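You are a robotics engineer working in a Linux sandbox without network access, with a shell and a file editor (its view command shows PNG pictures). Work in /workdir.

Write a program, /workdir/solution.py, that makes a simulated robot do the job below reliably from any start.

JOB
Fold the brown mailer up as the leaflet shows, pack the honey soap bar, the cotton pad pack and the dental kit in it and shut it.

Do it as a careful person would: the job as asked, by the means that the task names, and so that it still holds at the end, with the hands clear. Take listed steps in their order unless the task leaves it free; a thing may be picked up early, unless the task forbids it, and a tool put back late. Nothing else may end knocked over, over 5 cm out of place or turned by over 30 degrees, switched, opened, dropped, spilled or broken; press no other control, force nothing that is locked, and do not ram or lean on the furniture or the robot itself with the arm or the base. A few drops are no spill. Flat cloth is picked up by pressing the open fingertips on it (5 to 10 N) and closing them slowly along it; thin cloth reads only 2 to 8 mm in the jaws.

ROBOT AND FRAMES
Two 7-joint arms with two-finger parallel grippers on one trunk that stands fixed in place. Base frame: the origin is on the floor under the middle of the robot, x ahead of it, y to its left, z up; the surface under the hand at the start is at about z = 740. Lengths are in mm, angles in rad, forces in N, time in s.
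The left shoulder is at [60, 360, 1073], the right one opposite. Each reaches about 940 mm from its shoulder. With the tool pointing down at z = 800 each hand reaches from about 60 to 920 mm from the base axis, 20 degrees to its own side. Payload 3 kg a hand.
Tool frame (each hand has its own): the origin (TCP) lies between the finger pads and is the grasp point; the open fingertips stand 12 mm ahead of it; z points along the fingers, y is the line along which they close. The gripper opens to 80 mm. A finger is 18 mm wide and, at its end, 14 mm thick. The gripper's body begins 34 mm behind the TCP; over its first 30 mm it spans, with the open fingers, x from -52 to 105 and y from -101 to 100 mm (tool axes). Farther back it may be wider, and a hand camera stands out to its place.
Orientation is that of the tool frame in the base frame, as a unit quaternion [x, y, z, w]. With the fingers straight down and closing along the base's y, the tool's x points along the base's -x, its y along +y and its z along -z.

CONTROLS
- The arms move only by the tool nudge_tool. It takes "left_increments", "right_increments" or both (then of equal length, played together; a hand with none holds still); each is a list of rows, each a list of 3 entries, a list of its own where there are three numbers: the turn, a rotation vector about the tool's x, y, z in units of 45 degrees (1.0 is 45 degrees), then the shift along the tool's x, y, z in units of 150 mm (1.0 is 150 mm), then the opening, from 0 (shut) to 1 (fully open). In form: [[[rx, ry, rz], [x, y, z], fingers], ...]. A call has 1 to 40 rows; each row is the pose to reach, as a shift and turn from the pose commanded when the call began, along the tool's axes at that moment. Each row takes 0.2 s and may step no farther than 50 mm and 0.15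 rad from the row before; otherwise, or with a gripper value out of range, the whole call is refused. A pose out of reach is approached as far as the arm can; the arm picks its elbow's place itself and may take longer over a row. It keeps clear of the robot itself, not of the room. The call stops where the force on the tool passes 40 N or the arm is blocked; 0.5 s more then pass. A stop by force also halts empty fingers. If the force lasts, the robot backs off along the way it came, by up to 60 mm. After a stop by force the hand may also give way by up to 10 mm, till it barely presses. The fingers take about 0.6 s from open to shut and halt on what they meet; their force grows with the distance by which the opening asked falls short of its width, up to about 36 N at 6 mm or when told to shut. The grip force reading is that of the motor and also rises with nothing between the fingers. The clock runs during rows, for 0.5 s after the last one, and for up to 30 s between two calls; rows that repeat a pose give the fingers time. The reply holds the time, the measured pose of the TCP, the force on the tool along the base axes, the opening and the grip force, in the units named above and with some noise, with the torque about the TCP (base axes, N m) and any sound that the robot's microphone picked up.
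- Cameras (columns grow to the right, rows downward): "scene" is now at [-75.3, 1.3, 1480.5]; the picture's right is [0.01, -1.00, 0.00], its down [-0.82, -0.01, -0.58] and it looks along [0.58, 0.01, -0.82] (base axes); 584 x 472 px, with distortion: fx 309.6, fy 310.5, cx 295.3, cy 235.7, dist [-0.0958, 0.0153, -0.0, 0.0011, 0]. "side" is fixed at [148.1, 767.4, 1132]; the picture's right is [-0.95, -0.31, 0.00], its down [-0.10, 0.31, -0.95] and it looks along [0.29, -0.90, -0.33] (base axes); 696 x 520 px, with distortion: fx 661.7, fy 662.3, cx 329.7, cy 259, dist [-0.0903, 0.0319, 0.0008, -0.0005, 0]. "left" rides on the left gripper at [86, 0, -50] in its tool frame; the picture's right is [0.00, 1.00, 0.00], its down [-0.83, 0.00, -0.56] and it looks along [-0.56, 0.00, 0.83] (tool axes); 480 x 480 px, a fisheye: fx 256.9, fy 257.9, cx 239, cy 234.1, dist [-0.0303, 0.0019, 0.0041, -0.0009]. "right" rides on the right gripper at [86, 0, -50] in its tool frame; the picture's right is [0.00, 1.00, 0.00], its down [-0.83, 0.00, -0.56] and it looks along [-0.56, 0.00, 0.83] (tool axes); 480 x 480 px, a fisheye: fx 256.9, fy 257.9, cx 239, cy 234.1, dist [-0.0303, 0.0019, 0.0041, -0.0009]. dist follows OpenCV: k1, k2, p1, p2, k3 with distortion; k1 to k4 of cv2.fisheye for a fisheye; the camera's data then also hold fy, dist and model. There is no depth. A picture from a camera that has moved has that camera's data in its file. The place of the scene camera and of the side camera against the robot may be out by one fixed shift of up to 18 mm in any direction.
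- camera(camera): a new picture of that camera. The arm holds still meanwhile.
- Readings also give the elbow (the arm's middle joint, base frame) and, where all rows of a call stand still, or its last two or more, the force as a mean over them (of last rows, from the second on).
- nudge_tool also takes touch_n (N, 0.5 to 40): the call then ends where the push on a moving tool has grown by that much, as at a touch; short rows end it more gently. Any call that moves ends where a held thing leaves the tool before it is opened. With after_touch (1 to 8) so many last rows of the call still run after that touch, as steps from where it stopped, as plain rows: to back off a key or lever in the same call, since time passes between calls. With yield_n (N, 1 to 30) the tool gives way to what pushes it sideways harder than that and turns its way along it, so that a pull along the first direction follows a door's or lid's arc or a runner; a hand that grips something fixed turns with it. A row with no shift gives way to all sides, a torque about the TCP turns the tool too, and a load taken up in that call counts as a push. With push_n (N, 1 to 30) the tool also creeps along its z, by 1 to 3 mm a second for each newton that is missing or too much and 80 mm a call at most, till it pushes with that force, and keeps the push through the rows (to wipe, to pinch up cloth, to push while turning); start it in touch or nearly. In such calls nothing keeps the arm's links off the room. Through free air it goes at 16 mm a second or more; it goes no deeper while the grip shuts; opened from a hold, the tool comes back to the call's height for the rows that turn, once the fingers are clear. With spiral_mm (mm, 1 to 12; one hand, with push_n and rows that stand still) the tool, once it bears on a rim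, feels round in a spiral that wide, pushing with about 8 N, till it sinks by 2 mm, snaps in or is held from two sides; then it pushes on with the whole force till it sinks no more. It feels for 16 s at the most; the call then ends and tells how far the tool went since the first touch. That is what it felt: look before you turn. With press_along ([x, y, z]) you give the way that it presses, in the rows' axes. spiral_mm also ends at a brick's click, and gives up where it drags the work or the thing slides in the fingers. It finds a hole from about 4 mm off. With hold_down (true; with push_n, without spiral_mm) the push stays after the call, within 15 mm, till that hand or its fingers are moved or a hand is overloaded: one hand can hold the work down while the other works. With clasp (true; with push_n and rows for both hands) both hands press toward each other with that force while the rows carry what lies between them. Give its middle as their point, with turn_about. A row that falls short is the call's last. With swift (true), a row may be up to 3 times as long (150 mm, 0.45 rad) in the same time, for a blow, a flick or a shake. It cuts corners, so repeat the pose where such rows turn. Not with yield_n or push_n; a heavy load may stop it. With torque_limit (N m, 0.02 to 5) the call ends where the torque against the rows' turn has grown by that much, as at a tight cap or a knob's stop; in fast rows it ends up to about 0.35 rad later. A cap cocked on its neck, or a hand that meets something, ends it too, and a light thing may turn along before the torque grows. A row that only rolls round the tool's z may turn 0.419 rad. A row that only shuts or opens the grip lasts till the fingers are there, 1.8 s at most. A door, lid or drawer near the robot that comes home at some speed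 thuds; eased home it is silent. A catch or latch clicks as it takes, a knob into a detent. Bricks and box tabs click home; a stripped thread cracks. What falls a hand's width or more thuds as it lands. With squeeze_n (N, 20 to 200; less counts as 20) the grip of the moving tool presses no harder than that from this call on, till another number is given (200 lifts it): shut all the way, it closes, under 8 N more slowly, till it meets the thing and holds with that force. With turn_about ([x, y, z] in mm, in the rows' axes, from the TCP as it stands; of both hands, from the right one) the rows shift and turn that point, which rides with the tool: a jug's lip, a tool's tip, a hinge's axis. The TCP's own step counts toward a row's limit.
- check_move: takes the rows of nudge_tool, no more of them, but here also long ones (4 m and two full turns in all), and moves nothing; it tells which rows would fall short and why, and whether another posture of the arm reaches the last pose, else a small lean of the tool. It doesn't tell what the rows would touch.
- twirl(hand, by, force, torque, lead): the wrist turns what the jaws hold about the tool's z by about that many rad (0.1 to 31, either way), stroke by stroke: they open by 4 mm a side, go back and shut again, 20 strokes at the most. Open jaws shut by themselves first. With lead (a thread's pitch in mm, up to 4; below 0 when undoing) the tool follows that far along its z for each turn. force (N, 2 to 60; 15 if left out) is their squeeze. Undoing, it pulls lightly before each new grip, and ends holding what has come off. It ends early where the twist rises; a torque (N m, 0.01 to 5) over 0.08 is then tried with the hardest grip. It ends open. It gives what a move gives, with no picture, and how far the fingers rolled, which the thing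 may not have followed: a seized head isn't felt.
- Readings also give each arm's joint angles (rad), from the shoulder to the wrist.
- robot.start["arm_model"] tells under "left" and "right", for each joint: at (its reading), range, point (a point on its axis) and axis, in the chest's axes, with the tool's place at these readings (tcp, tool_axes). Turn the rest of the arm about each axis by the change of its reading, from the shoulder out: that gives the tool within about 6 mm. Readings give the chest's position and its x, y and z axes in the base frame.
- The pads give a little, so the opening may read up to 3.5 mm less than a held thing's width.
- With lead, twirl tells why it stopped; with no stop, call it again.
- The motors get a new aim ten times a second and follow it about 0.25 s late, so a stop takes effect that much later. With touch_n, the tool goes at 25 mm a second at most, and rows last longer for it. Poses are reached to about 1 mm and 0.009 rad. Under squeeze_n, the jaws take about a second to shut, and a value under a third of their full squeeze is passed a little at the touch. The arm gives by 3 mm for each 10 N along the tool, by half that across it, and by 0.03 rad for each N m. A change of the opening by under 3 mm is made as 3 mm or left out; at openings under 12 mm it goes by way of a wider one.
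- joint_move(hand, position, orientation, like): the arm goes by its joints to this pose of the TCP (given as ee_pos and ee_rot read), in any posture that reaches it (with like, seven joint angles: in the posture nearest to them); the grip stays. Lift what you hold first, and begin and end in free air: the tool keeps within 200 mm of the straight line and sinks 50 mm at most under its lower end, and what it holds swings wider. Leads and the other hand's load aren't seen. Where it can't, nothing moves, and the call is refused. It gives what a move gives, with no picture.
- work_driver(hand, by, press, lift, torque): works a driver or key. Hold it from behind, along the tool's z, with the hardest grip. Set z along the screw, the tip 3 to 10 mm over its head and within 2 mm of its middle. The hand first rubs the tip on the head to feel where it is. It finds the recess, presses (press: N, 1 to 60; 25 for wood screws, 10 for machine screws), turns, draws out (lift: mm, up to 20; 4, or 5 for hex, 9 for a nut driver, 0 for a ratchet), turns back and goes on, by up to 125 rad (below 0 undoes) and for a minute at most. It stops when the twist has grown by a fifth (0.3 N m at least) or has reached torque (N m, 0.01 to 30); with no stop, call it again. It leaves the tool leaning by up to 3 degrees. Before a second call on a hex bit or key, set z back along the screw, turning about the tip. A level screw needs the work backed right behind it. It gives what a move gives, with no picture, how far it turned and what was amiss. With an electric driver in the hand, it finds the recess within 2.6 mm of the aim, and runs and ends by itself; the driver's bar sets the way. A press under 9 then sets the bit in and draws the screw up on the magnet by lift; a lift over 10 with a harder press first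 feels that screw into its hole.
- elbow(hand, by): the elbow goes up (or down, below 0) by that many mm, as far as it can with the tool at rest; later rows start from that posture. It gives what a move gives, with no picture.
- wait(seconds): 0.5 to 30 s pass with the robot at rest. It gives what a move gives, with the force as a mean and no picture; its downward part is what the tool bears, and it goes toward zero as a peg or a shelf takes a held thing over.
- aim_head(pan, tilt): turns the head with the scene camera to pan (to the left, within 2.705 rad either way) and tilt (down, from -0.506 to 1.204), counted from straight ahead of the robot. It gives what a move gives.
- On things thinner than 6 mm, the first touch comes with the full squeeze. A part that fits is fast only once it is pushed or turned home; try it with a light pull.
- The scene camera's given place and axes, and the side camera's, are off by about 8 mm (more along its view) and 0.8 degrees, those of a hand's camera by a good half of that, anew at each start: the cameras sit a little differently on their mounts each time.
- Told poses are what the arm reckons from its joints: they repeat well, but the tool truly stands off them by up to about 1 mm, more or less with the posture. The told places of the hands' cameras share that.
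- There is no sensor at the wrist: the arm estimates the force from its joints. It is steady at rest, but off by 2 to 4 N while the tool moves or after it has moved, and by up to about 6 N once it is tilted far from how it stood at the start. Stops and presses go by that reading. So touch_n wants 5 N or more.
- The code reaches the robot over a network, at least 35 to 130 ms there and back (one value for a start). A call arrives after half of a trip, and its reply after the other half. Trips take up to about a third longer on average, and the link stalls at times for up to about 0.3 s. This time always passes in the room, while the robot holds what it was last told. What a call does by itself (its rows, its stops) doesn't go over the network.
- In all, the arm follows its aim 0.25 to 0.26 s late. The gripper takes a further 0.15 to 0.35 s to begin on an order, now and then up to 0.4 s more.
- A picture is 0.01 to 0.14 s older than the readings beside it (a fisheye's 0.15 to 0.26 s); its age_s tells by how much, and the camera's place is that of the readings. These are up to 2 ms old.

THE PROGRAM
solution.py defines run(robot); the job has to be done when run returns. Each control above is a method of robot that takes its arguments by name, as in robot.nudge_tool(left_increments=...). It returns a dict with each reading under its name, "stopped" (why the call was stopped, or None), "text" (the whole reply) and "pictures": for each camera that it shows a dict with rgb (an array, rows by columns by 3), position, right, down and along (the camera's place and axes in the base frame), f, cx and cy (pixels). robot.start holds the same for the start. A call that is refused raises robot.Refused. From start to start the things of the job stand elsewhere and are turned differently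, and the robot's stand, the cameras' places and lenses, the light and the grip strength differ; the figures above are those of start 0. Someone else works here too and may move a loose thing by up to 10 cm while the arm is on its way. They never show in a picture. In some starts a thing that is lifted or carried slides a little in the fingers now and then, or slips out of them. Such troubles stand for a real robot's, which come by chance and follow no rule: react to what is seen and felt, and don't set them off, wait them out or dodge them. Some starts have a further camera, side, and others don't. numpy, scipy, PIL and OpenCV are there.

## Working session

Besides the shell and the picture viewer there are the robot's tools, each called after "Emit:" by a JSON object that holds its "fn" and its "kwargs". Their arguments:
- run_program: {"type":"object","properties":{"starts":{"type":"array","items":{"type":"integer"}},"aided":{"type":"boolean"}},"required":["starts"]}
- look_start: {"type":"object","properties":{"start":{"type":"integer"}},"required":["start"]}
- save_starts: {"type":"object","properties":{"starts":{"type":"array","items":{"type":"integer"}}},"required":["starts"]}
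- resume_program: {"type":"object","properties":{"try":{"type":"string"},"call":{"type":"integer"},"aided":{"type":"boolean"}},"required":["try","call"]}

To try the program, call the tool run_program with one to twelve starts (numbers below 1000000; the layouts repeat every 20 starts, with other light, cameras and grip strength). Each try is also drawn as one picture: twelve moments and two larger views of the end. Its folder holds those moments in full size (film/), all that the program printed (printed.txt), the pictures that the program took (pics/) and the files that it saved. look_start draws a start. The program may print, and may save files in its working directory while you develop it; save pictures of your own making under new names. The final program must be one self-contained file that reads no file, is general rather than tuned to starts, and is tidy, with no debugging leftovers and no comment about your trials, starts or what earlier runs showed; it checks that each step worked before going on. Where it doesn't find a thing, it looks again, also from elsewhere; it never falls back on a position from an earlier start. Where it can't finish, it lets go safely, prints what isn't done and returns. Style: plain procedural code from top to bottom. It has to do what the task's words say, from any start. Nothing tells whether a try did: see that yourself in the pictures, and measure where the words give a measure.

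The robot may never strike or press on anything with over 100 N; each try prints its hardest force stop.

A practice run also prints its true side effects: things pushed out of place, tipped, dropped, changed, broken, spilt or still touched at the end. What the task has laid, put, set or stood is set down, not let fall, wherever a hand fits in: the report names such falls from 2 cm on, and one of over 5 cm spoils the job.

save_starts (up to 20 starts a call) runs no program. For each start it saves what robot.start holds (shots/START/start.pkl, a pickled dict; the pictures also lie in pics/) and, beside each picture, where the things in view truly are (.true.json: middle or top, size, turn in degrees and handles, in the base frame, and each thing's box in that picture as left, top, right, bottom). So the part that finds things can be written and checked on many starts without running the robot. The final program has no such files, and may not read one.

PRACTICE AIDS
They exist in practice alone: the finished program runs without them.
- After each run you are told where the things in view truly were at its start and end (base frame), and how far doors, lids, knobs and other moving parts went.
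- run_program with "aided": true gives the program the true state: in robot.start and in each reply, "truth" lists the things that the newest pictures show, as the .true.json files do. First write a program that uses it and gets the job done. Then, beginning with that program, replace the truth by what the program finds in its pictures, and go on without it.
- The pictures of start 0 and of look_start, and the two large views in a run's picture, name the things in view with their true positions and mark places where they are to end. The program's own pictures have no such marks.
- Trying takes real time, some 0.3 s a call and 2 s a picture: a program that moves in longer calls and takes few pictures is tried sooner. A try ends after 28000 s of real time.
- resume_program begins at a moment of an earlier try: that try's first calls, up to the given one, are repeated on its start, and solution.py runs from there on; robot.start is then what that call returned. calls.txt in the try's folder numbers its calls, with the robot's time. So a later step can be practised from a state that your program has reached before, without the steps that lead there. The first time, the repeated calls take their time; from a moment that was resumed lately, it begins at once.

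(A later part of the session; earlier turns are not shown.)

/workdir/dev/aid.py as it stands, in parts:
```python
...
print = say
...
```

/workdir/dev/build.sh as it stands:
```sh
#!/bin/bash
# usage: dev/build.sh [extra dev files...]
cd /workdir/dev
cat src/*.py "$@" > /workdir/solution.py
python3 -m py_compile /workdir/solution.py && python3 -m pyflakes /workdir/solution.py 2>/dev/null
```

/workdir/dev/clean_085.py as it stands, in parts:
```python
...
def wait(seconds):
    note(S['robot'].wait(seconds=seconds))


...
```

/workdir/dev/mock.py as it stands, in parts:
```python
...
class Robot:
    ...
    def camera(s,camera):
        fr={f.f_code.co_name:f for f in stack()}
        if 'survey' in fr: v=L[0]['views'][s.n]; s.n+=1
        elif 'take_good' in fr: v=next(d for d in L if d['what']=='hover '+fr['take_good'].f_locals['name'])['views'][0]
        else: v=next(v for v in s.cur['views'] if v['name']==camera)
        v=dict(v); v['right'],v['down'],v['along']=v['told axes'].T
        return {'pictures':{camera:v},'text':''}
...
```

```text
truly, parts that move: brown mailer back wall turns from 90 (shut) to 0 (open) degrees: -0 at the start, -0 to 137.5 on the way, 91 at the end; brown mailer front wall turns from 90 (shut) to 0 (open) degrees: 0 at the start, -36.5 to 118.7 on the way, 89.4 at the end; brown mailer right outer wall turns from 90 (shut) to 0 (open) degrees: -0 at the start, -0 to 90.4 on the way, 89.6 at the end; brown mailer right back ear turns from 90 (shut) to 0 (open) degrees: 0 at the start, 0 to 160.1 on the way, 89.5 at the end; brown mailer right front ear turns from 90 (shut) to 0 (open) degrees: -0 at the start, -0 to 160.8 on the way, 89.5 at the end; brown mailer right wall top turns from 90 (shut) to 0 (open) degrees: 0 at the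 start, 0 to 97.7 on the way, 88.3 at the end; brown mailer left outer wall turns from 90 (shut) to 0 (open) degrees: -0 at the start, -2.2 to 90.4 on the way, 89.6 at the end; brown mailer left inner wall turns from 90 (shut) to 0 (open) degrees: 0 at the start, 0 to 105 on the way, 92.4 at the end
The mailer is folded, packed and shut.

start 171: the program ran to its end; ended at 884 s after 328 calls; force stops 0; side effects: none; picture: runs/085_start171/film.png
truly, at the start (base frame, mm): brown mailer middle [511.0, -179.0, 741.0], turned -110.0 degrees; honey soap bar middle [659.0, 153.0, 753.0], turned 97.0 degrees; brown mailer inside top [515.0, -180.0, 743.0], turned -110.0 degrees; cotton pad pack middle [576.0, 157.0, 752.0], turned 90.0 degrees; dental kit middle [502.0, 161.0, 752.0], turned 84.0 degrees; welcome goods tray middle [584.0, 157.0, 744.0], turned 87.0 degrees; brown mailer back wall middle [596.0, -210.0, 741.0], turned to -0.0 degrees (shut 90.0, open 0.0); brown mailer lid middle [679.0, -241.0, 741.0], turned to -0.0 degrees (shut 90.0, open 0.0); brown mailer right back ear middle [553.0, -323.0, 741.0], turned to 0.0 degrees (shut 90.0, open 0.0); brown mailer left back ear middle [636.0, -97.0, 741.0], turned to 0.0 degrees (shut 90.0, open 0.0); brown mailer right lid wing middle [640.0, -345.0, 741.0], turned to 0.0 degrees (shut 90.0, open 0.0); brown mailer left lid wing middle [717.0, -137.0, 741.0], turned to 0.0 degrees (shut 90.0, open 0.0); brown mailer right outer wall middle [466.0, -302.0, 741.0], turned to -0.0 degrees (shut 90.0, open 0.0); brown mailer tuck flap middle [758.0, -270.0, 741.0], turned to -0.0 degrees (shut 90.0, open 0.0); brown mailer left inner wall middle [581.0, 11.0, 741.0], turned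 to 0.0 degrees (shut 90.0, open 0.0); brown mailer left outer wall middle [556.0, -56.0, 741.0], turned to -0.0 degrees (shut 90.0, open 0.0)
truly, at the end (base frame, mm): brown mailer middle [432.0, -116.0, 741.0], turned -87.0 degrees; honey soap bar middle [462.0, -79.0, 752.0], turned 94.0 degrees; brown mailer inside top [436.0, -116.0, 743.0], turned -87.0 degrees; cotton pad pack middle [465.0, -156.0, 751.0], turned 93.0 degrees; dental kit middle [425.0, -113.0, 751.0], turned 93.0 degrees; brown mailer left wall top middle [427.0, -21.0, 807.0], turned to 88.1 degrees (shut 90.0, open 0.0); brown mailer right wall top middle [438.0, -212.0, 807.0], turned to 89.0 degrees (shut 90.0, open 0.0); brown mailer left outer wall middle [426.0, -18.0, 774.0], turned to 89.6 degrees (shut 90.0, open 0.0); brown mailer left lid wing middle [428.0, -31.0, 780.0], turned to 92.5 degrees (shut 90.0, open 0.0); brown mailer right front ear middle [406.0, -213.0, 773.0], turned to 89.5 degrees (shut 90.0, open 0.0); brown mailer right outer wall middle [438.0, -215.0, 774.0], turned to 89.6 degrees (shut 90.0, open 0.0); brown mailer left front ear middle [394.0, -23.0, 773.0], turned to 89.5 degrees (shut 90.0, open 0.0); brown mailer left inner wall middle [427.0, -25.0, 775.0], turned to 91.2 degrees (shut 90.0, open 0.0); brown mailer right lid wing middle [439.0, -203.0, 780.0], turned to 91.1 degrees (shut 90.0, open 0.0); brown mailer right inner wall middle [438.0, -208.0, 775.0], turned to 90.3 degrees (shut 90.0, open 0.0); brown mailer left back ear middle [458.0, -20.0, 772.0], turned to 89.5 degrees (shut 90.0, open 0.0)
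truly, parts that move: brown mailer back wall turns from 90 (shut) to 0 (open) degrees: -0 at the start, -0 to 137.5 on the way, 90.9 at the end; brown mailer lid turns from 90 (shut) to 0 (open) degrees: -0 at the start, -73.5 to 91.5 on the way, 91.5 at the end; brown mailer right back ear turns from 90 (shut) to 0 (open) degrees: 0 at the start, 0 to 160.7 on the way, 89.5 at the end; brown mailer left back ear turns from 90 (shut) to 0 (open) degrees: 0 at the start, -0.4 to 159.2 on the way, 89.5 at the end; brown mailer right lid wing turns from 90 (shut) to 0 (open) degrees: 0 at the start, -1 to 154 on the way, 91.1 at the end; brown mailer left lid wing turns from 90 (shut) to 0 (open) degrees: 0 at the start, -1.4 to 155.9 on the way, 92.5 at the end; brown mailer right outer wall turns from 90 (shut) to 0 (open) degrees: -0 at the start, -0 to 90.4 on the way, 89.6 at the end; brown mailer tuck flap turns from 90 (shut) to 0 (open) degrees: -0 at the start, -1.6 to 121.5 on the way, 88.1 at the end
The mailer is folded, packed and shut.
```

View /workdir/runs/085_start168/film.png

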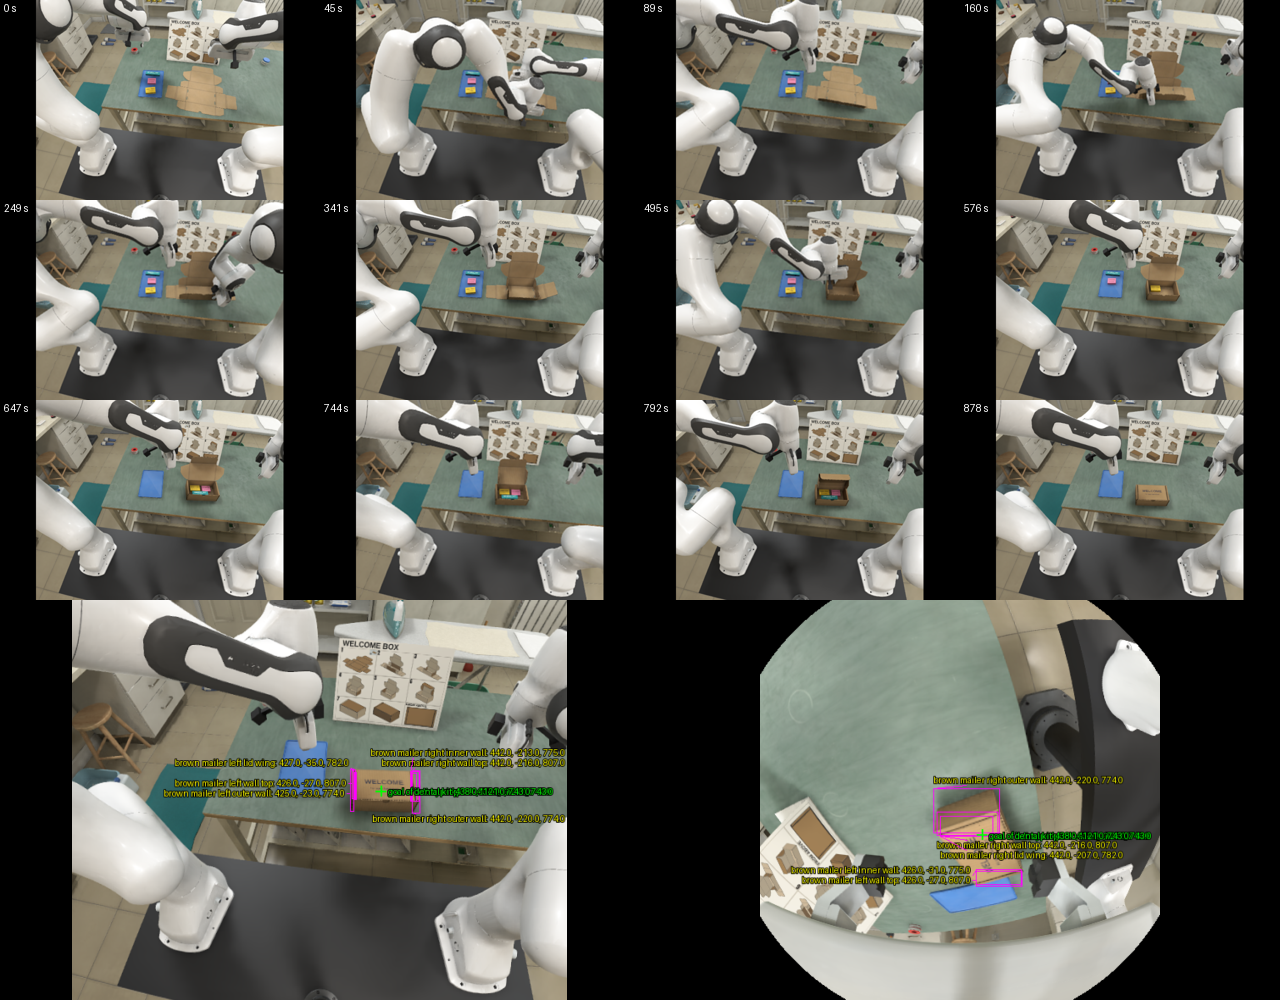

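```bash
cd /workdir; tail -14 runs/085_start168/calls.txt | cut -c1-200; ls runs/085_start168 runs/085_start168/film; ls runs/085_start168/pics | tail -4
```

```text
320 849.0 s nudge_tool
321 851.5 s nudge_tool
322 854.1 s nudge_tool
323 854.1 s camera
324 854.2 s camera
325 854.2 s camera
326 859.0 s nudge_tool
327 863.3 s nudge_tool
328 871.9 s wait
329 874.4 s nudge_tool
330 877.4 s nudge_tool
331 877.4 s camera
332 877.5 s camera
333 877.5 s camera
runs/085_start168:
calls.txt
film
film.png
pics
printed.txt
solution.py

runs/085_start168/film:
00_0s.png
01_45s.png
02_89s.png
03_160s.png
04_249s.png
05_341s.png
06_495s.png
07_576s.png
08_647s.png
09_744s.png
10_792s.png
11_878s.png
375_left.json
375_left.png
376_right.json
376_right.png
```

```bash
cd /workdir; cat > solution.py <<'EOF'
def run(robot):
    for k in range(10):
        r = robot.camera(camera='right')
        r2 = robot.camera(camera='scene')
        things = {t['name']: t for x in (r, r2) for t in x['truth']}
        print(r['clock'], {n.replace('brown mailer ', ''): t.get('now') for n, t in things.items() if 'lid' in n or 'tuck' in n or 'front wall' in n})
        robot.wait(seconds=3 if k < 4 else 20)
EOF
grep -n "truth" dev/aid.py | head -5
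```

```text
55:    pickle.dump({'what': what, 'call': LOG['calls'], 'truth': dict(TR), 'fresh': set(LOG['fresh']),
85:            for t in reading.get('truth', []):
94:    for t in robot.start.get('truth', []):
```

Emit:
{"fn": "resume_program", "kwargs": {"try": "085_start168", "call": 329, "aided": true}}

```text
start 168: the program crashed; ended at 875 s after 2 calls; force stops 1, the hardest at 40 N; side effects: none; picture: runs/086_start168/film.png
truly, at the start (base frame, mm): brown mailer middle [452.0, -193.0, 741.0], turned -95.0 degrees; honey soap bar middle [455.0, 148.0, 753.0], turned -77.0 degrees; brown mailer inside top [456.0, -193.0, 743.0], turned -95.0 degrees; cotton pad pack middle [538.0, 152.0, 752.0], turned -83.0 degrees; dental kit middle [612.0, 157.0, 752.0], turned -89.0 degrees; welcome goods tray middle [530.0, 152.0, 744.0], turned -87.0 degrees; brown mailer right outer wall middle [440.0, -323.0, 741.0], turned to -0.0 degrees (shut 90.0, open 0.0); brown mailer back wall middle [542.0, -201.0, 741.0], turned to -0.0 degrees (shut 90.0, open 0.0); brown mailer right back ear middle [529.0, -321.0, 741.0], turned to 0.0 degrees (shut 90.0, open 0.0); brown mailer right wall top middle [437.0, -359.0, 741.0], turned to 0.0 degrees (shut 90.0, open 0.0); brown mailer front wall middle [363.0, -185.0, 741.0], turned to 0.0 degrees (shut 90.0, open 0.0); brown mailer right front ear middle [353.0, -305.0, 741.0], turned to -0.0 degrees (shut 90.0, open 0.0); brown mailer right inner wall middle [434.0, -394.0, 741.0], turned to 0.0 degrees (shut 90.0, open 0.0); brown mailer lid middle [630.0, -209.0, 741.0], turned to -0.0 degrees (shut 90.0, open 0.0); brown mailer right lid wing middle [620.0, -319.0, 741.0], turned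 to 0.0 degrees (shut 90.0, open 0.0); brown mailer left back ear middle [551.0, -81.0, 741.0], turned to 0.0 degrees (shut 90.0, open 0.0)
truly, at the end (base frame, mm): brown mailer middle [476.0, -123.0, 741.0], turned -85.0 degrees; honey soap bar middle [499.0, -78.0, 752.0], turned -83.0 degrees; brown mailer inside top [480.0, -123.0, 743.0], turned -85.0 degrees; cotton pad pack middle [507.0, -162.0, 751.0], turned -86.0 degrees; dental kit middle [460.0, -117.0, 751.0], turned -85.0 degrees; brown mailer tuck flap middle [434.0, -127.0, 878.0], turned to 76.3 degrees (shut 90.0, open 0.0); brown mailer lid middle [496.0, -121.0, 849.0], turned to 40.0 degrees (shut 90.0, open 0.0); brown mailer left lid wing middle [470.0, -37.0, 834.0], turned to 90.5 degrees (shut 90.0, open 0.0); brown mailer right lid wing middle [486.0, -208.0, 834.0], turned to 93.4 degrees (shut 90.0, open 0.0); brown mailer front wall middle [419.0, -128.0, 774.0], turned to 90.1 degrees (shut 90.0, open 0.0); brown mailer left wall top middle [467.0, -28.0, 807.0], turned to 80.6 degrees (shut 90.0, open 0.0); brown mailer right wall top middle [485.0, -218.0, 807.0], turned to 80.9 degrees (shut 90.0, open 0.0); brown mailer left front ear middle [435.0, -31.0, 773.0], turned to 89.5 degrees (shut 90.0, open 0.0); brown mailer right front ear middle [453.0, -221.0, 773.0], turned to 89.5 degrees (shut 90.0, open 0.0); brown mailer left inner wall middle [468.0, -32.0, 776.0], turned to 98.7 degrees (shut 90.0, open 0.0); brown mailer left outer wall middle [467.0, -25.0, 774.0], turned to 89.6 degrees (shut 90.0, open 0.0)
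truly, parts that move: brown mailer right outer wall turns from 90 (shut) to 0 (open) degrees: -0 at the start, -0.1 to 89.8 on the way, 89.6 at the end; brown mailer back wall turns from 90 (shut) to 0 (open) degrees: -0 at the start, -0 to 137.7 on the way, 91.2 at the end; brown mailer right back ear turns from 90 (shut) to 0 (open) degrees: 0 at the start, 0 to 159.8 on the way, 89.5 at the end; brown mailer right wall top turns from 90 (shut) to 0 (open) degrees: 0 at the start, 0 to 98.1 on the way, 80.9 at the end; brown mailer front wall turns from 90 (shut) to 0 (open) degrees: 0 at the start, -36.5 to 117.8 on the way, 90.1 at the end; brown mailer right front ear turns from 90 (shut) to 0 (open) degrees: -0 at the start, -0 to 158.9 on the way, 89.5 at the end; brown mailer right inner wall turns from 90 (shut) to 0 (open) degrees: 0 at the start, 0 to 104.7 on the way, 98.4 at the end; brown mailer lid turns from 90 (shut) to 0 (open) degrees: -0 at the start, -72.6 to 78.2 on the way, 40 at the end
Traceback (most recent call last):
  File "solution.py", line 6, in run
    print(r['clock'], {n.replace('brown mailer ', ''): t.get('now') for n, t in things.items() if 'lid' in n or 'tuck' in n or 'front wall' in n})
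          ~^^^^^^^^^
KeyError: 'clock'
```

```bash
cd /workdir && cp dev/clean_085.py solution.py && wc -l solution.py && md5sum solution.py dev/clean_085.py && python3 -m py_compile solution.py && ls && cat dev/build.sh
```

```text
1574 solution.py
3c209d9bfa263673ca59c04dbb3f6c11  solution.py
3c209d9bfa263673ca59c04dbb3f6c11  dev/clean_085.py
__pycache__
dev
pics
runs
shots
solution.py
start0
#!/bin/bash
# usage: dev/build.sh [extra dev files...]
cd /workdir/dev
cat src/*.py "$@" > /workdir/solution.py
python3 -m py_compile /workdir/solution.py && python3 -m pyflakes /workdir/solution.py 2>/dev/null
```

```bash
cd /workdir && sed -n 1,400p solution.py
```

```text
"""Fold the brown mailer, pack the three goods in it and shut it.

Lengths are in mm and angles in degrees. Most poses are given in the mailer's frame: the origin lies
on the table under the middle of its floor, X points to its right, Y to the lid and Z up.
"""
from functools import partial

import cv2
import numpy as np
from scipy.spatial.transform import Rotation

X, Y, Z = np.eye(3)
HANDS = ('left', 'right')
SIDE = {'left': -1, 'right': 1}
OTHER = {'left': 'right', 'right': 'left'}
SHOULDER = {'left': np.array([60., 360.]), 'right': np.array([60., -360.])}
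SHOULDER_HEIGHT = 1073.
WRIST_MIDDLE = {'left': 82., 'right': 255.}     # the camera's bearing in the middle of the wrist's range

# What is known at present: the last reading, the poses asked for, the mailer's place and folds.
S = {}


class Stopped(Exception):
    """A move ended early, or a check in the course of a step failed."""


class Unfinished(Exception):
    """A step did not succeed in the tries that it is given."""


# ---------------------------------------------------------------- geometry

HALF = 1.5                                      # half the card's thickness
WALL_Y, SIDE_X, WALL_HEIGHT = 57.5, 98.3, 65.
LID_LENGTH, TUCK_LENGTH = 111.6, 58.5
LID_HINGE = np.array([0, WALL_Y, WALL_HEIGHT + HALF])
SOAP, PADS, KIT = 'honey soap bar', 'cotton pad pack', 'dental kit'
GOODS = {SOAP: (66., 44., 18.), PADS: (58., 46., 17.), KIT: (105., 28., 17.)}
MAP_STEP = 5.
MAP_X, MAP_Y = np.arange(150, 1150, MAP_STEP), np.arange(-800, 700, MAP_STEP)


def mirrored(half):
    return half + [(-x, y) for x, y in half[::-1]]


def blank_panels():
    """Each panel of the flat mailer: the panel that it hangs on, a point of that crease, the way away from
    the crease, and its corners."""
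    panels = {'floor': (None, (0, 0), (0, 1), mirrored([(SIDE_X, -WALL_Y), (SIDE_X, WALL_Y)])),
              'front': ('floor', (0, -WALL_Y), (0, -1), mirrored([(95, -122.5), (95, -WALL_Y)])),
              'back': ('floor', (0, WALL_Y), (0, 1), mirrored([(95, WALL_Y), (95, 122.4)])),
              'lid': ('back', (0, 122.4), (0, 1), mirrored([(87, 122.4), (87, 234)])),
              'tuck': ('lid', (0, 234), (0, 1), mirrored([(81, 234), (81, 275), (75, 287), (63, 292.5)]))}
    ear = [(95, 60), (148, 60), (148, 103), (123, 119), (95, 120)]
    wing = [(87, 125), (106, 131), (122, 142), (134, 157), (141.5, 174), (141.5, 207), (87, 227)]
    for hand, s in SIDE.items():
        for name, parent, corners in (
                ('front ear', 'front', [(x, -y) for x, y in ear]), ('back ear', 'back', ear),
                ('wall', 'floor', [(SIDE_X, -58), (163.3, -58), (163.3, 58), (SIDE_X, 58)]),
                ('top', hand + ' wall', [(163.3, -56), (170.1, -56), (170.1, 56), (163.3, 56)]),
                ('inner', hand + ' top', [(170.1, -54), (232.5, -51.5), (232.5, 51.5), (170.1, 54)]),
                ('wing', 'lid', wing)):
            panels[f'{hand} {name}'] = parent, (s * corners[0][0], 0), (s, 0), [(s * x, y) for x, y in corners]
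    return panels


PANELS = blank_panels()


def turned_by(vector):
    return cv2.Rodrigues(np.radians(np.asarray(vector, float)))[0]


def rx(angle):
    return turned_by(angle * X)


def ry(angle):
    return turned_by(angle * Y)


def rz(angle):
    return turned_by(angle * Z)


def cos_sin(angle):
    return np.cos(np.radians(angle)), np.sin(np.radians(angle))


def wrap(angle, middle=0., period=360.):
    return (angle - middle + period / 2) % period - period / 2 + middle


def axes_from(z, x):
    """Tool axes with the fingers along z and the camera toward x."""
    z = np.asarray(z, float) / np.linalg.norm(z)
    x = x - z * (x @ z)
    x = x / np.linalg.norm(x)
    return np.column_stack([x, np.cross(z, x), z])


def leaning(toward, lean=0.):
    """Fingers down, the camera on the side `toward` and the hand leaning that way."""
    return turned_by(np.cross(Z, toward) * lean) @ axes_from(-Z, toward)


def outward(hand, swivel=0., lean=0., roll=0.):
    """Fingers down and the camera on the hand's own side, swivelled to the front; roll leans the hand inward."""
    s = SIDE[hand]
    return leaning(rz(-s * swivel) @ (s * X), lean) @ rx(s * roll)


def between(keys, parts):
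    """Evenly spaced values from each key to the next, without the first key."""
    keys = np.array(keys, float)
    return [a + (b - a) * k / parts for a, b in zip(keys, keys[1:]) for k in range(1, parts + 1)]


def lid_edge(lid):
    """The middle of the crease between lid and tuck flap; the lid stands upright at 0 and is shut at 90."""
    return LID_HINGE + LID_LENGTH * (rx(lid) @ Z)


# ---------------------------------------------------------------- moving the hands

TIPS = (0, 0, 12)                               # between the fingertips, in the tool's frame
FLANK = (-9, 0, 12)                             # the fingertips' edge that faces away from the camera
PALM = -34

# Where a hand looks from: how far ahead of the mailer, to its own side and up, and its camera's bearing.
VANTAGES = ((-30, 240, 282, 110), (20, 200, 320, 70), (-20, 340, 300, 140))
SURVEY_VANTAGES = ((-60, 190, 250, 140), (0, 160, 130, 50), VANTAGES[0])

# Joint angles with the elbow up and with the elbow out. With it out, a hand can lean toward the robot
# without passing the pose in which forearm and hand are in line and the wrist flips.
POSTURES = {'left': ((0.6, 0., 0., 2.3, 0., 0.9, -0.45), (-0.8, 0.95, 1.7, 2.2, -0.95, 1.3, 0.2)),
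            'right': ((0., -0.3, 0., 2.55, 0., 0.9, -1.3), (1.25, -1.1, -1.2, 2.45, -1., 1.45, -0.6))}


def measured(hand):
    reading = S['reading']
    return np.array(reading[hand + '_ee_pos'], float), Rotation.from_quat(reading[hand + '_ee_rot']).as_matrix()


def tip_height(hand):
    position, axes = measured(hand)
    return (position + axes @ TIPS)[2]


def width(hand):
    return S['reading'][hand + '_gripper_width']


def mailer_frame(place=None):
    x, y, yaw = S['place'] if place is None else place
    return np.array([x, y, S['table']]), rz(yaw)


def at(point, axes, opening, spot=TIPS):
    """The pose that puts a spot of the tool on a point given in the mailer's frame."""
    origin, turn = mailer_frame()
    return origin + turn @ (np.asarray(point, float) - axes @ np.asarray(spot, float)), turn @ axes, opening


def shifted(hand, by, opening=None):
    """The pose last asked for, shifted along the mailer's axes."""
    position, axes, grip = S['aim'][hand]
    return position + mailer_frame()[1] @ np.asarray(by, float), axes, grip if opening is None else opening


def give(hand):
    """How far the hand is pushed off its aim, along the mailer's axes."""
    return mailer_frame()[1].T @ (measured(hand)[0] - S['aim'][hand][0])


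def off_aim(hand):
    (position, axes), aim = measured(hand), S['aim'][hand]
    return max(np.linalg.norm(position - aim[0]), 150 * Rotation.from_matrix(axes.T @ aim[1]).magnitude())


def swing_and_bearing(hand, axes):
    """Axes as a lean from the vertical and a bearing within the wrist's range, in radians."""
    pivot = np.cross(-Z, axes[:, 2])
    size = np.linalg.norm(pivot)
    swing = pivot / max(size, 1e-9) * np.arctan2(size, -axes[2, 2])
    camera = Rotation.from_rotvec(-swing).apply(axes[:, 0])
    bearing = wrap(np.degrees(np.arctan2(camera[1], camera[0])), WRIST_MIDDLE[hand])
    return np.array([swing[0], swing[1], np.radians(bearing)])


def rows_through(ways, step):
    """Short rows through the poses of one or both hands, slowing down toward the end."""
    now = {hand: S['aim'][hand] for hand in ways}
    rows = {hand: [] for hand in ways}
    count = max(len(way) for way in ways.values())
    for index in range(count):
        goal = {hand: way[min(index, len(way) - 1)] for hand, way in ways.items()}
        start = {hand: swing_and_bearing(hand, now[hand][1]) for hand in ways}
        turn = {hand: swing_and_bearing(hand, goal[hand][1]) - start[hand] for hand in ways}
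        distance = max(np.linalg.norm(goal[hand][0] - now[hand][0]) for hand in ways)
        angle = max(np.linalg.norm(turn[hand][:2]) + abs(turn[hand][2]) for hand in ways)
        parts = max(1, int(np.ceil(max(distance / step, angle / 0.14) - 1e-6)))
        shares = [k / parts for k in range(1, parts + 1)]
        if index == count - 1 and max(distance, 200 * angle) / parts > 12:
            shares = shares[:-1] + [1 - rest / parts for rest in (0.45, 0.17, 0.04, 0)]
        for hand in ways:
            position, _, opening = now[hand]
            for share in shares:
                swing = start[hand] + share * turn[hand]
                axes = Rotation.from_rotvec([*swing[:2], 0]).as_matrix() @ leaning(rz(np.degrees(swing[2])) @ X)
                rows[hand].append((position + share * (goal[hand][0] - position), axes,
                                   opening + share * (goal[hand][2] - opening)))
            now[hand] = rows[hand][-1]
    return rows


def increments(hand, rows):
    position, axes, _ = S['aim'][hand]
    return [[(Rotation.from_matrix(axes.T @ turned).as_rotvec() / (np.pi / 4)).tolist(),
             (axes.T @ (moved - position) / 150).tolist(), float(np.clip(opening / 80, 0, 1))]
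            for moved, turned, opening in rows]


def note(reading):
    S['reading'] = reading
    S['clicks'] += sum(line.count('click') for line in reading['text'].split('\n') if line.startswith('heard'))
    return reading


def send(rows, **options):
    """One call with these rows. Returns why it fell short, if it did."""
    reading = note(S['robot'].nudge_tool(
        **{hand + '_increments': increments(hand, rows[hand]) for hand in rows}, **options))
    S['aim'].update({hand: rows[hand][-1] for hand in rows})
    why = reading['stopped'] or ''
    if not why and 'out of reach' in reading['text'] and max(off_aim(hand) for hand in rows) > 12:
        why = 'a pose is out of reach'
    for hand in HANDS:
        if why or f'{hand} hand out of reach' in reading['text']:
            S['aim'][hand] = (*measured(hand), S['aim'][hand][2])
    return why


def mere_jolt(why, goals):
    """A force stop in a hand that holds still or has arrived comes from the card, not from running into something."""
    return 'passed its limit' in why and all(np.linalg.norm(goals[hand][0] - measured(hand)[0]) < 10
                                             for hand in HANDS if f'({hand} hand)' in why)


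def move(ways, step=45., **options):
    """Take each hand named in `ways` through its poses. Returns whether an asked-for touch ended the move."""
    rows = rows_through({hand: way if isinstance(way, list) else [way] for hand, way in ways.items()}, step)
    goals = {hand: rows[hand][-1] if hand in rows else S['aim'][hand] for hand in HANDS}
    leader, slips, jolts = next(iter(rows)), 0, 0
    while rows[leader]:
        why = send({hand: rows[hand][:40] for hand in rows}, **options)
        if 'touch_n' in options and 'as much as' in why:
            return True
        if 'left the tool' in why and not S['carrying'] and slips < 6:
            # Card that slides between the fingertips while it is folded is reported as lost.
            slips += 1
        elif mere_jolt(why, goals) and not jolts:
            # The stop has eased the other hand too, which has to hold as before.
            jolts += 1
            if OTHER[leader] not in rows and send(rows_through({OTHER[leader]: [goals[OTHER[leader]]] * 2}, 3)):
                raise Stopped(why)
        elif why:
            raise Stopped(why)
        distances = [np.linalg.norm(row[0] - measured(leader)[0]) for row in rows[leader][:40]]
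        rows = {hand: rows[hand][int(np.argmin(distances)) if why else 40:] for hand in rows}
    return False


def set_fingers(hand, opening, rows=4, **options):
    move({hand: [shifted(hand, (0, 0, 0), opening)] * rows}, **options)


def wait(seconds):
    note(S['robot'].wait(seconds=seconds))


def touch_down(hand, reach):
    if not move({hand: shifted(hand, (0, 0, -reach))}, step=0.7, touch_n=5):
        raise Stopped('nothing is under the fingers')


def hold_down(hand, push, sideways=(0, 0)):
    """Press the card under the fingertips onto the table, without dragging it."""
    touch_down(hand, 14)
    move({hand: [shifted(hand, (0, 0, -push / 3.2))] * 3}, step=3)
    felt = mailer_frame()[1].T @ np.array(S['reading'][hand + '_wrist_force'])
    move({hand: [shifted(hand, (felt - (*sideways, push)) / (4, 4, 2.6))] * 3}, step=3)


def parked(hand, vantage=VANTAGES[0]):
    """Above and beside the mailer, where the hand's camera sees it and no flap reaches."""
    (ahead, aside, up, bearing), s = vantage, SIDE[hand]
    return mailer_frame()[0] + (ahead, -s * aside, up), leaning(rz(-s * bearing) @ X), 80.


def park(*hands):
    move({hand: parked(hand) for hand in hands or HANDS})


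def settle(hand, elbow_out):
    """Park the hand with its arm in a known posture, which also undoes a flipped wrist."""
    like, joints = np.array(POSTURES[hand][elbow_out]), np.array(S['reading'][hand + '_joint angles'])
    position, axes, _ = parked(hand)
    if np.abs(joints - like)[[1, 4, 5]].max() < 0.55:
        return
    try:
        note(S['robot'].joint_move(hand=hand, position=position.tolist(), like=like.tolist(),
                                   orientation=Rotation.from_matrix(axes).as_quat().tolist()))
    except S['robot'].Refused:
        return
    S['aim'][hand] = (*measured(hand), S['aim'][hand][2])


def withdraw():
    """After a stop: let go of what is held and draw both hands back and up, or aside where an arm is in the way."""
    S['carrying'] = False
    for stage in ('open', 'back', 'up', 'aside', 'up'):
        for hand in HANDS:
            position, axes, opening = S['aim'][hand]
            below = S['table'] + 270 - position[2]
            way = {'open': [(position, axes, min(80., width(hand) + 24))] * 4,
                   'back': (position - 70 * axes[:, 2], axes, opening),
                   'up': (position + below * Z, axes, opening),
                   'aside': (position + (30, -SIDE[hand] * 100, 0), axes, opening)}[stage]
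            try:
                if below > 15:
                    move({hand: way}, step=15)
            except Stopped:
                continue


# ---------------------------------------------------------------- pictures

# Each thing's tint against the table's: its hue, the slack in that, and its least strength.
COLOURS = {'mailer': (-36, 28, 0.31), SOAP: (-76, 24, 0.45), PADS: (30, 28, 0.35), KIT: (167, 28, 0.28)}
BLEED = 0.55                                    # pixels by which a colour spreads past its thing's edge
# How far a hand's camera and the scene camera may sit off their told places and axes.
MOUNT_LEEWAY = (np.array([3, 3, 4, 0.4, 0.4, 0.4]), np.array([6, 6, 8, 0.7, 0.7, 0.7]))


def shoot(camera):
    """A picture, with its tint (log red over green, log blue over green) and its log brightness."""
    view = dict(S['robot'].camera(camera=camera)['pictures'][camera], name=camera)
    red, green, blue = np.moveaxis(np.log(cv2.GaussianBlur(view['rgb'].astype(np.float32), (0, 0), 0.7) + 4), 2, 0)
    view['tint'] = np.dstack([red - green, blue - green, green])
    view['told axes'] = np.column_stack([view['right'], view['down'], view['along']])
    return view


def camera_pose(view, nudge=0.):
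    """The camera's place and axes, corrected for how it really sits on its mount."""
    error = S['mount'][view['name']] + nudge
    return view['position'] + view['told axes'] @ error[:3], view['told axes'] @ turned_by(error[3:])


def project(view, points, nudge=0.):
    position, axes = camera_pose(view, nudge)
    x, y, z = np.moveaxis((points - position) @ axes, -1, 0)
    k = view['dist']
    if view['model'] == 'fisheye':
        radius = np.hypot(x, y) + 1e-9
        angle = np.minimum(np.arctan2(radius, z), 1.5)
        scale = angle * np.polyval([k[3], k[2], k[1], k[0], 1], angle ** 2) / radius
        u, v = x * scale, y * scale
    else:
        a, b = np.clip(x / np.maximum(z, 1), -1.5, 1.5), np.clip(y / np.maximum(z, 1), -1.5, 1.5)
        square = a * a + b * b
        scale = np.polyval([k[4], k[1], k[0], 1], square)
        u = a * scale + 2 * k[2] * a * b + k[3] * (square + 2 * a * a)
        v = b * scale + k[2] * (square + 2 * b * b) + 2 * k[3] * a * b
    return np.stack([view['cx'] + view['f'] * u, view['cy'] + view['fy'] * v], -1)


def sample(image, pixels):
    """The image's values at these pixels, and NaN outside it."""
    flat = pixels.reshape(-1, 2).astype(np.float32)
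    padded = np.resize(flat, (len(flat) // 1000 + 1, 1000, 2))
    values = cv2.remap(image, padded, None, cv2.INTER_LINEAR, borderValue=(np.nan,) * 4)
    return values.reshape(-1, *image.shape[2:])[:len(flat)].reshape(*pixels.shape[:-1], *image.shape[2:])


def commonest(tints):
    """The tint that most of these share."""
    tints = tints[np.isfinite(tints[:, 0])]
    middle = np.median(tints, axis=0)
    for radius in (0.12, 0.08, 0.06, 0.06):
        weights = np.exp(-np.sum((tints - middle)[:, :2] ** 2, axis=1) / radius ** 2) + 1e-12
        middle = np.average(tints, axis=0, weights=weights)
    return middle


def map_points(height=0.):
    x, y = np.meshgrid(MAP_X, MAP_Y, indexing='ij')
```

Emit:
{"fn": "run_program", "kwargs": {"starts": [172,173,174,175,176,177,178,179,180,181,182,183], "aided": false}}

```text
start 172: the program ran to its end; ended at 919 s after 351 calls; force stops 0; side effects: none; picture: runs/087_start172/film.png
truly, at the start (base frame, mm): brown mailer middle [475.0, -120.0, 741.0], turned 143.0 degrees; honey soap bar middle [503.0, 227.0, 753.0], turned 82.0 degrees; brown mailer inside top [473.0, -123.0, 743.0], turned 143.0 degrees; cotton pad pack middle [424.0, 254.0, 752.0], turned 75.0 degrees; dental kit middle [354.0, 277.0, 752.0], turned 69.0 degrees; welcome goods tray middle [432.0, 251.0, 744.0], turned 72.0 degrees; brown mailer left front ear middle [625.0, -122.0, 741.0], turned to -0.0 degrees (shut 90.0, open 0.0); brown mailer left outer wall middle [580.0, -199.0, 741.0], turned to -0.0 degrees (shut 90.0, open 0.0); brown mailer left wall top middle [608.0, -221.0, 741.0], turned to 0.0 degrees (shut 90.0, open 0.0); brown mailer front wall middle [530.0, -48.0, 741.0], turned to 0.0 degrees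 (shut 90.0, open 0.0); brown mailer left inner wall middle [636.0, -242.0, 741.0], turned to 0.0 degrees (shut 90.0, open 0.0); mailer leaflet middle [860.0, -120.0, 873.0], turned -111.0 degrees; brown mailer left back ear middle [518.0, -263.0, 741.0], turned to 0.0 degrees (shut 90.0, open 0.0); brown mailer back wall middle [421.0, -191.0, 741.0], turned to -0.0 degrees (shut 90.0, open 0.0); brown mailer right front ear middle [433.0, 24.0, 741.0], turned to -0.0 degrees (shut 90.0, open 0.0); brown mailer right outer wall middle [371.0, -40.0, 741.0], turned to -0.0 degrees (shut 90.0, open 0.0)
truly, at the end (base frame, mm): brown mailer middle [427.0, -126.0, 741.0], turned -87.0 degrees; honey soap bar middle [456.0, -87.0, 752.0], turned 94.0 degrees; brown mailer inside top [431.0, -126.0, 743.0], turned -87.0 degrees; cotton pad pack middle [457.0, -167.0, 751.0], turned 91.0 degrees; dental kit middle [418.0, -122.0, 751.0], turned 92.0 degrees; brown mailer left wall top middle [423.0, -31.0, 807.0], turned to 89.2 degrees (shut 90.0, open 0.0); brown mailer right wall top middle [432.0, -221.0, 807.0], turned to 87.6 degrees (shut 90.0, open 0.0); brown mailer left outer wall middle [423.0, -28.0, 774.0], turned to 89.6 degrees (shut 90.0, open 0.0); brown mailer left lid wing middle [424.0, -40.0, 780.0], turned to 92.0 degrees (shut 90.0, open 0.0); brown mailer right front ear middle [400.0, -223.0, 773.0], turned to 89.5 degrees (shut 90.0, open 0.0); brown mailer right outer wall middle [432.0, -225.0, 774.0], turned to 89.6 degrees (shut 90.0, open 0.0); brown mailer left front ear middle [391.0, -33.0, 773.0], turned to 89.5 degrees (shut 90.0, open 0.0); brown mailer left inner wall middle [423.0, -35.0, 775.0], turned to 90.2 degrees (shut 90.0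, open 0.0); brown mailer right lid wing middle [432.0, -212.0, 780.0], turned to 92.4 degrees (shut 90.0, open 0.0); brown mailer right inner wall middle [432.0, -217.0, 775.0], turned to 91.8 degrees (shut 90.0, open 0.0); brown mailer left back ear middle [454.0, -30.0, 772.0], turned to 89.5 degrees (shut 90.0, open 0.0)
truly, parts that move: brown mailer left front ear turns from 90 (shut) to 0 (open) degrees: -0 at the start, -0 to 161.9 on the way, 89.5 at the end; brown mailer left outer wall turns from 90 (shut) to 0 (open) degrees: -0 at the start, -2.3 to 90.3 on the way, 89.6 at the end; brown mailer left wall top turns from 90 (shut) to 0 (open) degrees: 0 at the start, 0 to 98.4 on the way, 89.2 at the end; brown mailer front wall turns from 90 (shut) to 0 (open) degrees: 0 at the start, -37 to 121.8 on the way, 89.3 at the end; brown mailer left inner wall turns from 90 (shut) to 0 (open) degrees: 0 at the start, 0 to 103.7 on the way, 90.2 at the end; brown mailer left back ear turns from 90 (shut) to 0 (open) degrees: 0 at the start, -0.4 to 159.6 on the way, 89.5 at the end; brown mailer back wall turns from 90 (shut) to 0 (open) degrees: -0 at the start, -0 to 137.6 on the way, 91.1 at the end; brown mailer right front ear turns from 90 (shut) to 0 (open) degrees: -0 at the start, -0 to 158.1 on the way, 89.5 at the end
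Broken off (pack the cotton pad pack): the cotton pad pack is not where it was.
The mailer is folded, packed and shut.

start 173: the program ran to its end; ended at 851 s after 317 calls; force stops 0; side effects: none; picture: runs/087_start173/film.png
truly, at the start (base frame, mm): brown mailer middle [430.0, -127.0, 741.0], turned -110.0 degrees; honey soap bar middle [462.0, 213.0, 753.0], turned -34.0 degrees; brown mailer inside top [434.0, -128.0, 743.0], turned -110.0 degrees; cotton pad pack middle [520.0, 273.0, 752.0], turned -41.0 degrees; dental kit middle [571.0, 326.0, 752.0], turned -47.0 degrees; brown mailer lid middle [598.0, -188.0, 741.0], turned to -0.0 degrees (shut 90.0, open 0.0); welcome goods tray middle [514.0, 267.0, 744.0], turned -44.0 degrees; brown mailer back wall middle [515.0, -158.0, 741.0], turned to -0.0 degrees (shut 90.0, open 0.0); brown mailer left lid wing middle [636.0, -83.0, 741.0], turned to 0.0 degrees (shut 90.0, open 0.0); brown mailer left back ear middle [554.0, -44.0, 741.0], turned to 0.0 degrees (shut 90.0, open 0.0); brown mailer tuck flap middle [678.0, -217.0, 741.0], turned to -0.0 degrees (shut 90.0, open 0.0); brown mailer right lid wing middle [560.0, -292.0, 741.0], turned to 0.0 degrees (shut 90.0, open 0.0); brown mailer right back ear middle [472.0, -270.0, 741.0], turned to 0.0 degrees (shut 90.0, open 0.0); mailer leaflet middle [838.0, -175.0, 873.0], turned -80.0 degrees; brown mailer left outer wall middle [475.0, -4.0, 741.0], turned to -0.0 degrees (shut 90.0, open 0.0); brown mailer left wall top middle [487.0, 30.0, 741.0], turned to 0.0 degrees (shut 90.0, open 0.0)
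truly, at the end (base frame, mm): brown mailer middle [424.0, -131.0, 741.0], turned -85.0 degrees; honey soap bar middle [450.0, -90.0, 752.0], turned 95.0 degrees; brown mailer inside top [428.0, -131.0, 743.0], turned -85.0 degrees; cotton pad pack middle [447.0, -169.0, 751.0], turned 97.0 degrees; dental kit middle [398.0, -129.0, 757.0], turned -86.0 degrees; brown mailer left wall top middle [417.0, -36.0, 807.0], turned to 88.9 degrees (shut 90.0, open 0.0); brown mailer right wall top middle [432.0, -226.0, 807.0], turned to 88.2 degrees (shut 90.0, open 0.0); brown mailer left outer wall middle [417.0, -33.0, 774.0], turned to 89.6 degrees (shut 90.0, open 0.0); brown mailer right front ear middle [400.0, -228.0, 773.0], turned to 89.5 degrees (shut 90.0, open 0.0); brown mailer left lid wing middle [419.0, -45.0, 780.0], turned to 92.7 degrees (shut 90.0, open 0.0); brown mailer right outer wall middle [432.0, -229.0, 774.0], turned to 89.6 degrees (shut 90.0, open 0.0); brown mailer left inner wall middle [417.0, -40.0, 775.0], turned to 90.5 degrees (shut 90.0, open 0.0); brown mailer left front ear middle [385.0, -39.0, 773.0], turned to 89.6 degrees (shut 90.0, open 0.0); brown mailer right lid wing middle [432.0, -217.0, 780.0], turned to 92.2 degrees (shut 90.0, open 0.0); brown mailer right inner wall middle [432.0, -222.0, 775.0], turned to 91.2 degrees (shut 90.0, open 0.0); brown mailer left back ear middle [448.0, -34.0, 772.0], turned to 89.5 degrees (shut 90.0, open 0.0)
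truly, parts that move: brown mailer lid turns from 90 (shut) to 0 (open) degrees: -0 at the start, -73.6 to 91.3 on the way, 91.3 at the end; brown mailer back wall turns from 90 (shut) to 0 (open) degrees: -0 at the start, -0 to 137.9 on the way, 91.1 at the end; brown mailer left lid wing turns from 90 (shut) to 0 (open) degrees: 0 at the start, -1 to 157.3 on the way, 92.7 at the end; brown mailer left back ear turns from 90 (shut) to 0 (open) degrees: 0 at the start, -0.6 to 159.9 on the way, 89.5 at the end; brown mailer tuck flap turns from 90 (shut) to 0 (open) degrees: -0 at the start, -1.6 to 122.8 on the way, 88.3 at the end; brown mailer right lid wing turns from 90 (shut) to 0 (open) degrees: 0 at the start, -1 to 155.3 on the way, 92.2 at the end; brown mailer right back ear turns from 90 (shut) to 0 (open) degrees: 0 at the start, 0 to 160.1 on the way, 89.5 at the end; brown mailer left outer wall turns from 90 (shut) to 0 (open) degrees: -0 at the start, -2.6 to 90.3 on the way, 89.6 at the end
The mailer is folded, packed and shut.

start 174: the program ran to its end; ended at 989 s after 376 calls; force stops 0; side effects: none; picture: runs/087_start174/film.png
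truly, at the start (base frame, mm): brown mailer middle [459.0, -182.0, 741.0], turned -101.0 degrees; honey soap bar middle [459.0, 252.0, 753.0], turned -118.0 degrees; brown mailer inside top [462.0, -183.0, 743.0], turned -101.0 degrees; cotton pad pack middle [525.0, 201.0, 752.0], turned -124.0 degrees; dental kit middle [583.0, 156.0, 752.0], turned -130.0 degrees; welcome goods tray middle [518.0, 206.0, 744.0], turned -128.0 degrees; brown mailer back wall middle [547.0, -200.0, 741.0], turned to -0.0 degrees (shut 90.0, open 0.0); brown mailer right back ear middle [522.0, -318.0, 741.0], turned to 0.0 degrees (shut 90.0, open 0.0); brown mailer right outer wall middle [433.0, -311.0, 741.0], turned to -0.0 degrees (shut 90.0, open 0.0); brown mailer lid middle [634.0, -217.0, 741.0], turned to -0.0 degrees (shut 90.0, open 0.0); brown mailer right wall top middle [426.0, -346.0, 741.0], turned to 0.0 degrees (shut 90.0, open 0.0); brown mailer right lid wing middle [613.0, -326.0, 741.0], turned to 0.0 degrees (shut 90.0, open 0.0); brown mailer front wall middle [371.0, -165.0, 741.0], turned to 0.0 degrees (shut 90.0, open 0.0); brown mailer right front ear middle [348.0, -283.0, 741.0], turned to -0.0 degrees (shut 90.0, open 0.0); brown mailer right inner wall middle [420.0, -381.0, 741.0], turned to 0.0 degrees (shut 90.0, open 0.0); brown mailer left back ear middle [569.0, -81.0, 741.0], turned to 0.0 degrees (shut 90.0, open 0.0)
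truly, at the end (base frame, mm): brown mailer middle [451.0, -129.0, 741.0], turned -86.0 degrees; honey soap bar middle [475.0, -77.0, 752.0], turned -87.0 degrees; brown mailer inside top [455.0, -129.0, 743.0], turned -86.0 degrees; cotton pad pack middle [487.0, -178.0, 751.0], turned -86.0 degrees; dental kit middle [441.0, -124.0, 751.0], turned -84.0 degrees; brown mailer right lid wing middle [454.0, -216.0, 824.0], turned to 91.9 degrees (shut 90.0, open 0.0); brown mailer left lid wing middle [443.0, -44.0, 824.0], turned to 92.5 degrees (shut 90.0, open 0.0); brown mailer right wall top middle [457.0, -224.0, 807.0], turned to 88.5 degrees (shut 90.0, open 0.0); brown mailer left wall top middle [445.0, -34.0, 807.0], turned to 86.0 degrees (shut 90.0, open 0.0); brown mailer tuck flap middle [398.0, -133.0, 861.0], turned to 77.1 degrees (shut 90.0, open 0.0); brown mailer right front ear middle [425.0, -226.0, 772.0], turned to 89.5 degrees (shut 90.0, open 0.0); brown mailer right outer wall middle [457.0, -228.0, 774.0], turned to 89.6 degrees (shut 90.0, open 0.0); brown mailer left outer wall middle [445.0, -31.0, 774.0], turned to 89.6 degrees (shut 90.0, open 0.0); brown mailer right inner wall middle [457.0, -221.0, 775.0], turned to 90.9 degrees (shut 90.0, open 0.0); brown mailer left inner wall middle [445.0, -38.0, 775.0], turned to 93.4 degrees (shut 90.0, open 0.0); brown mailer left front ear middle [413.0, -37.0, 772.0], turned to 89.5 degrees (shut 90.0, open 0.0)
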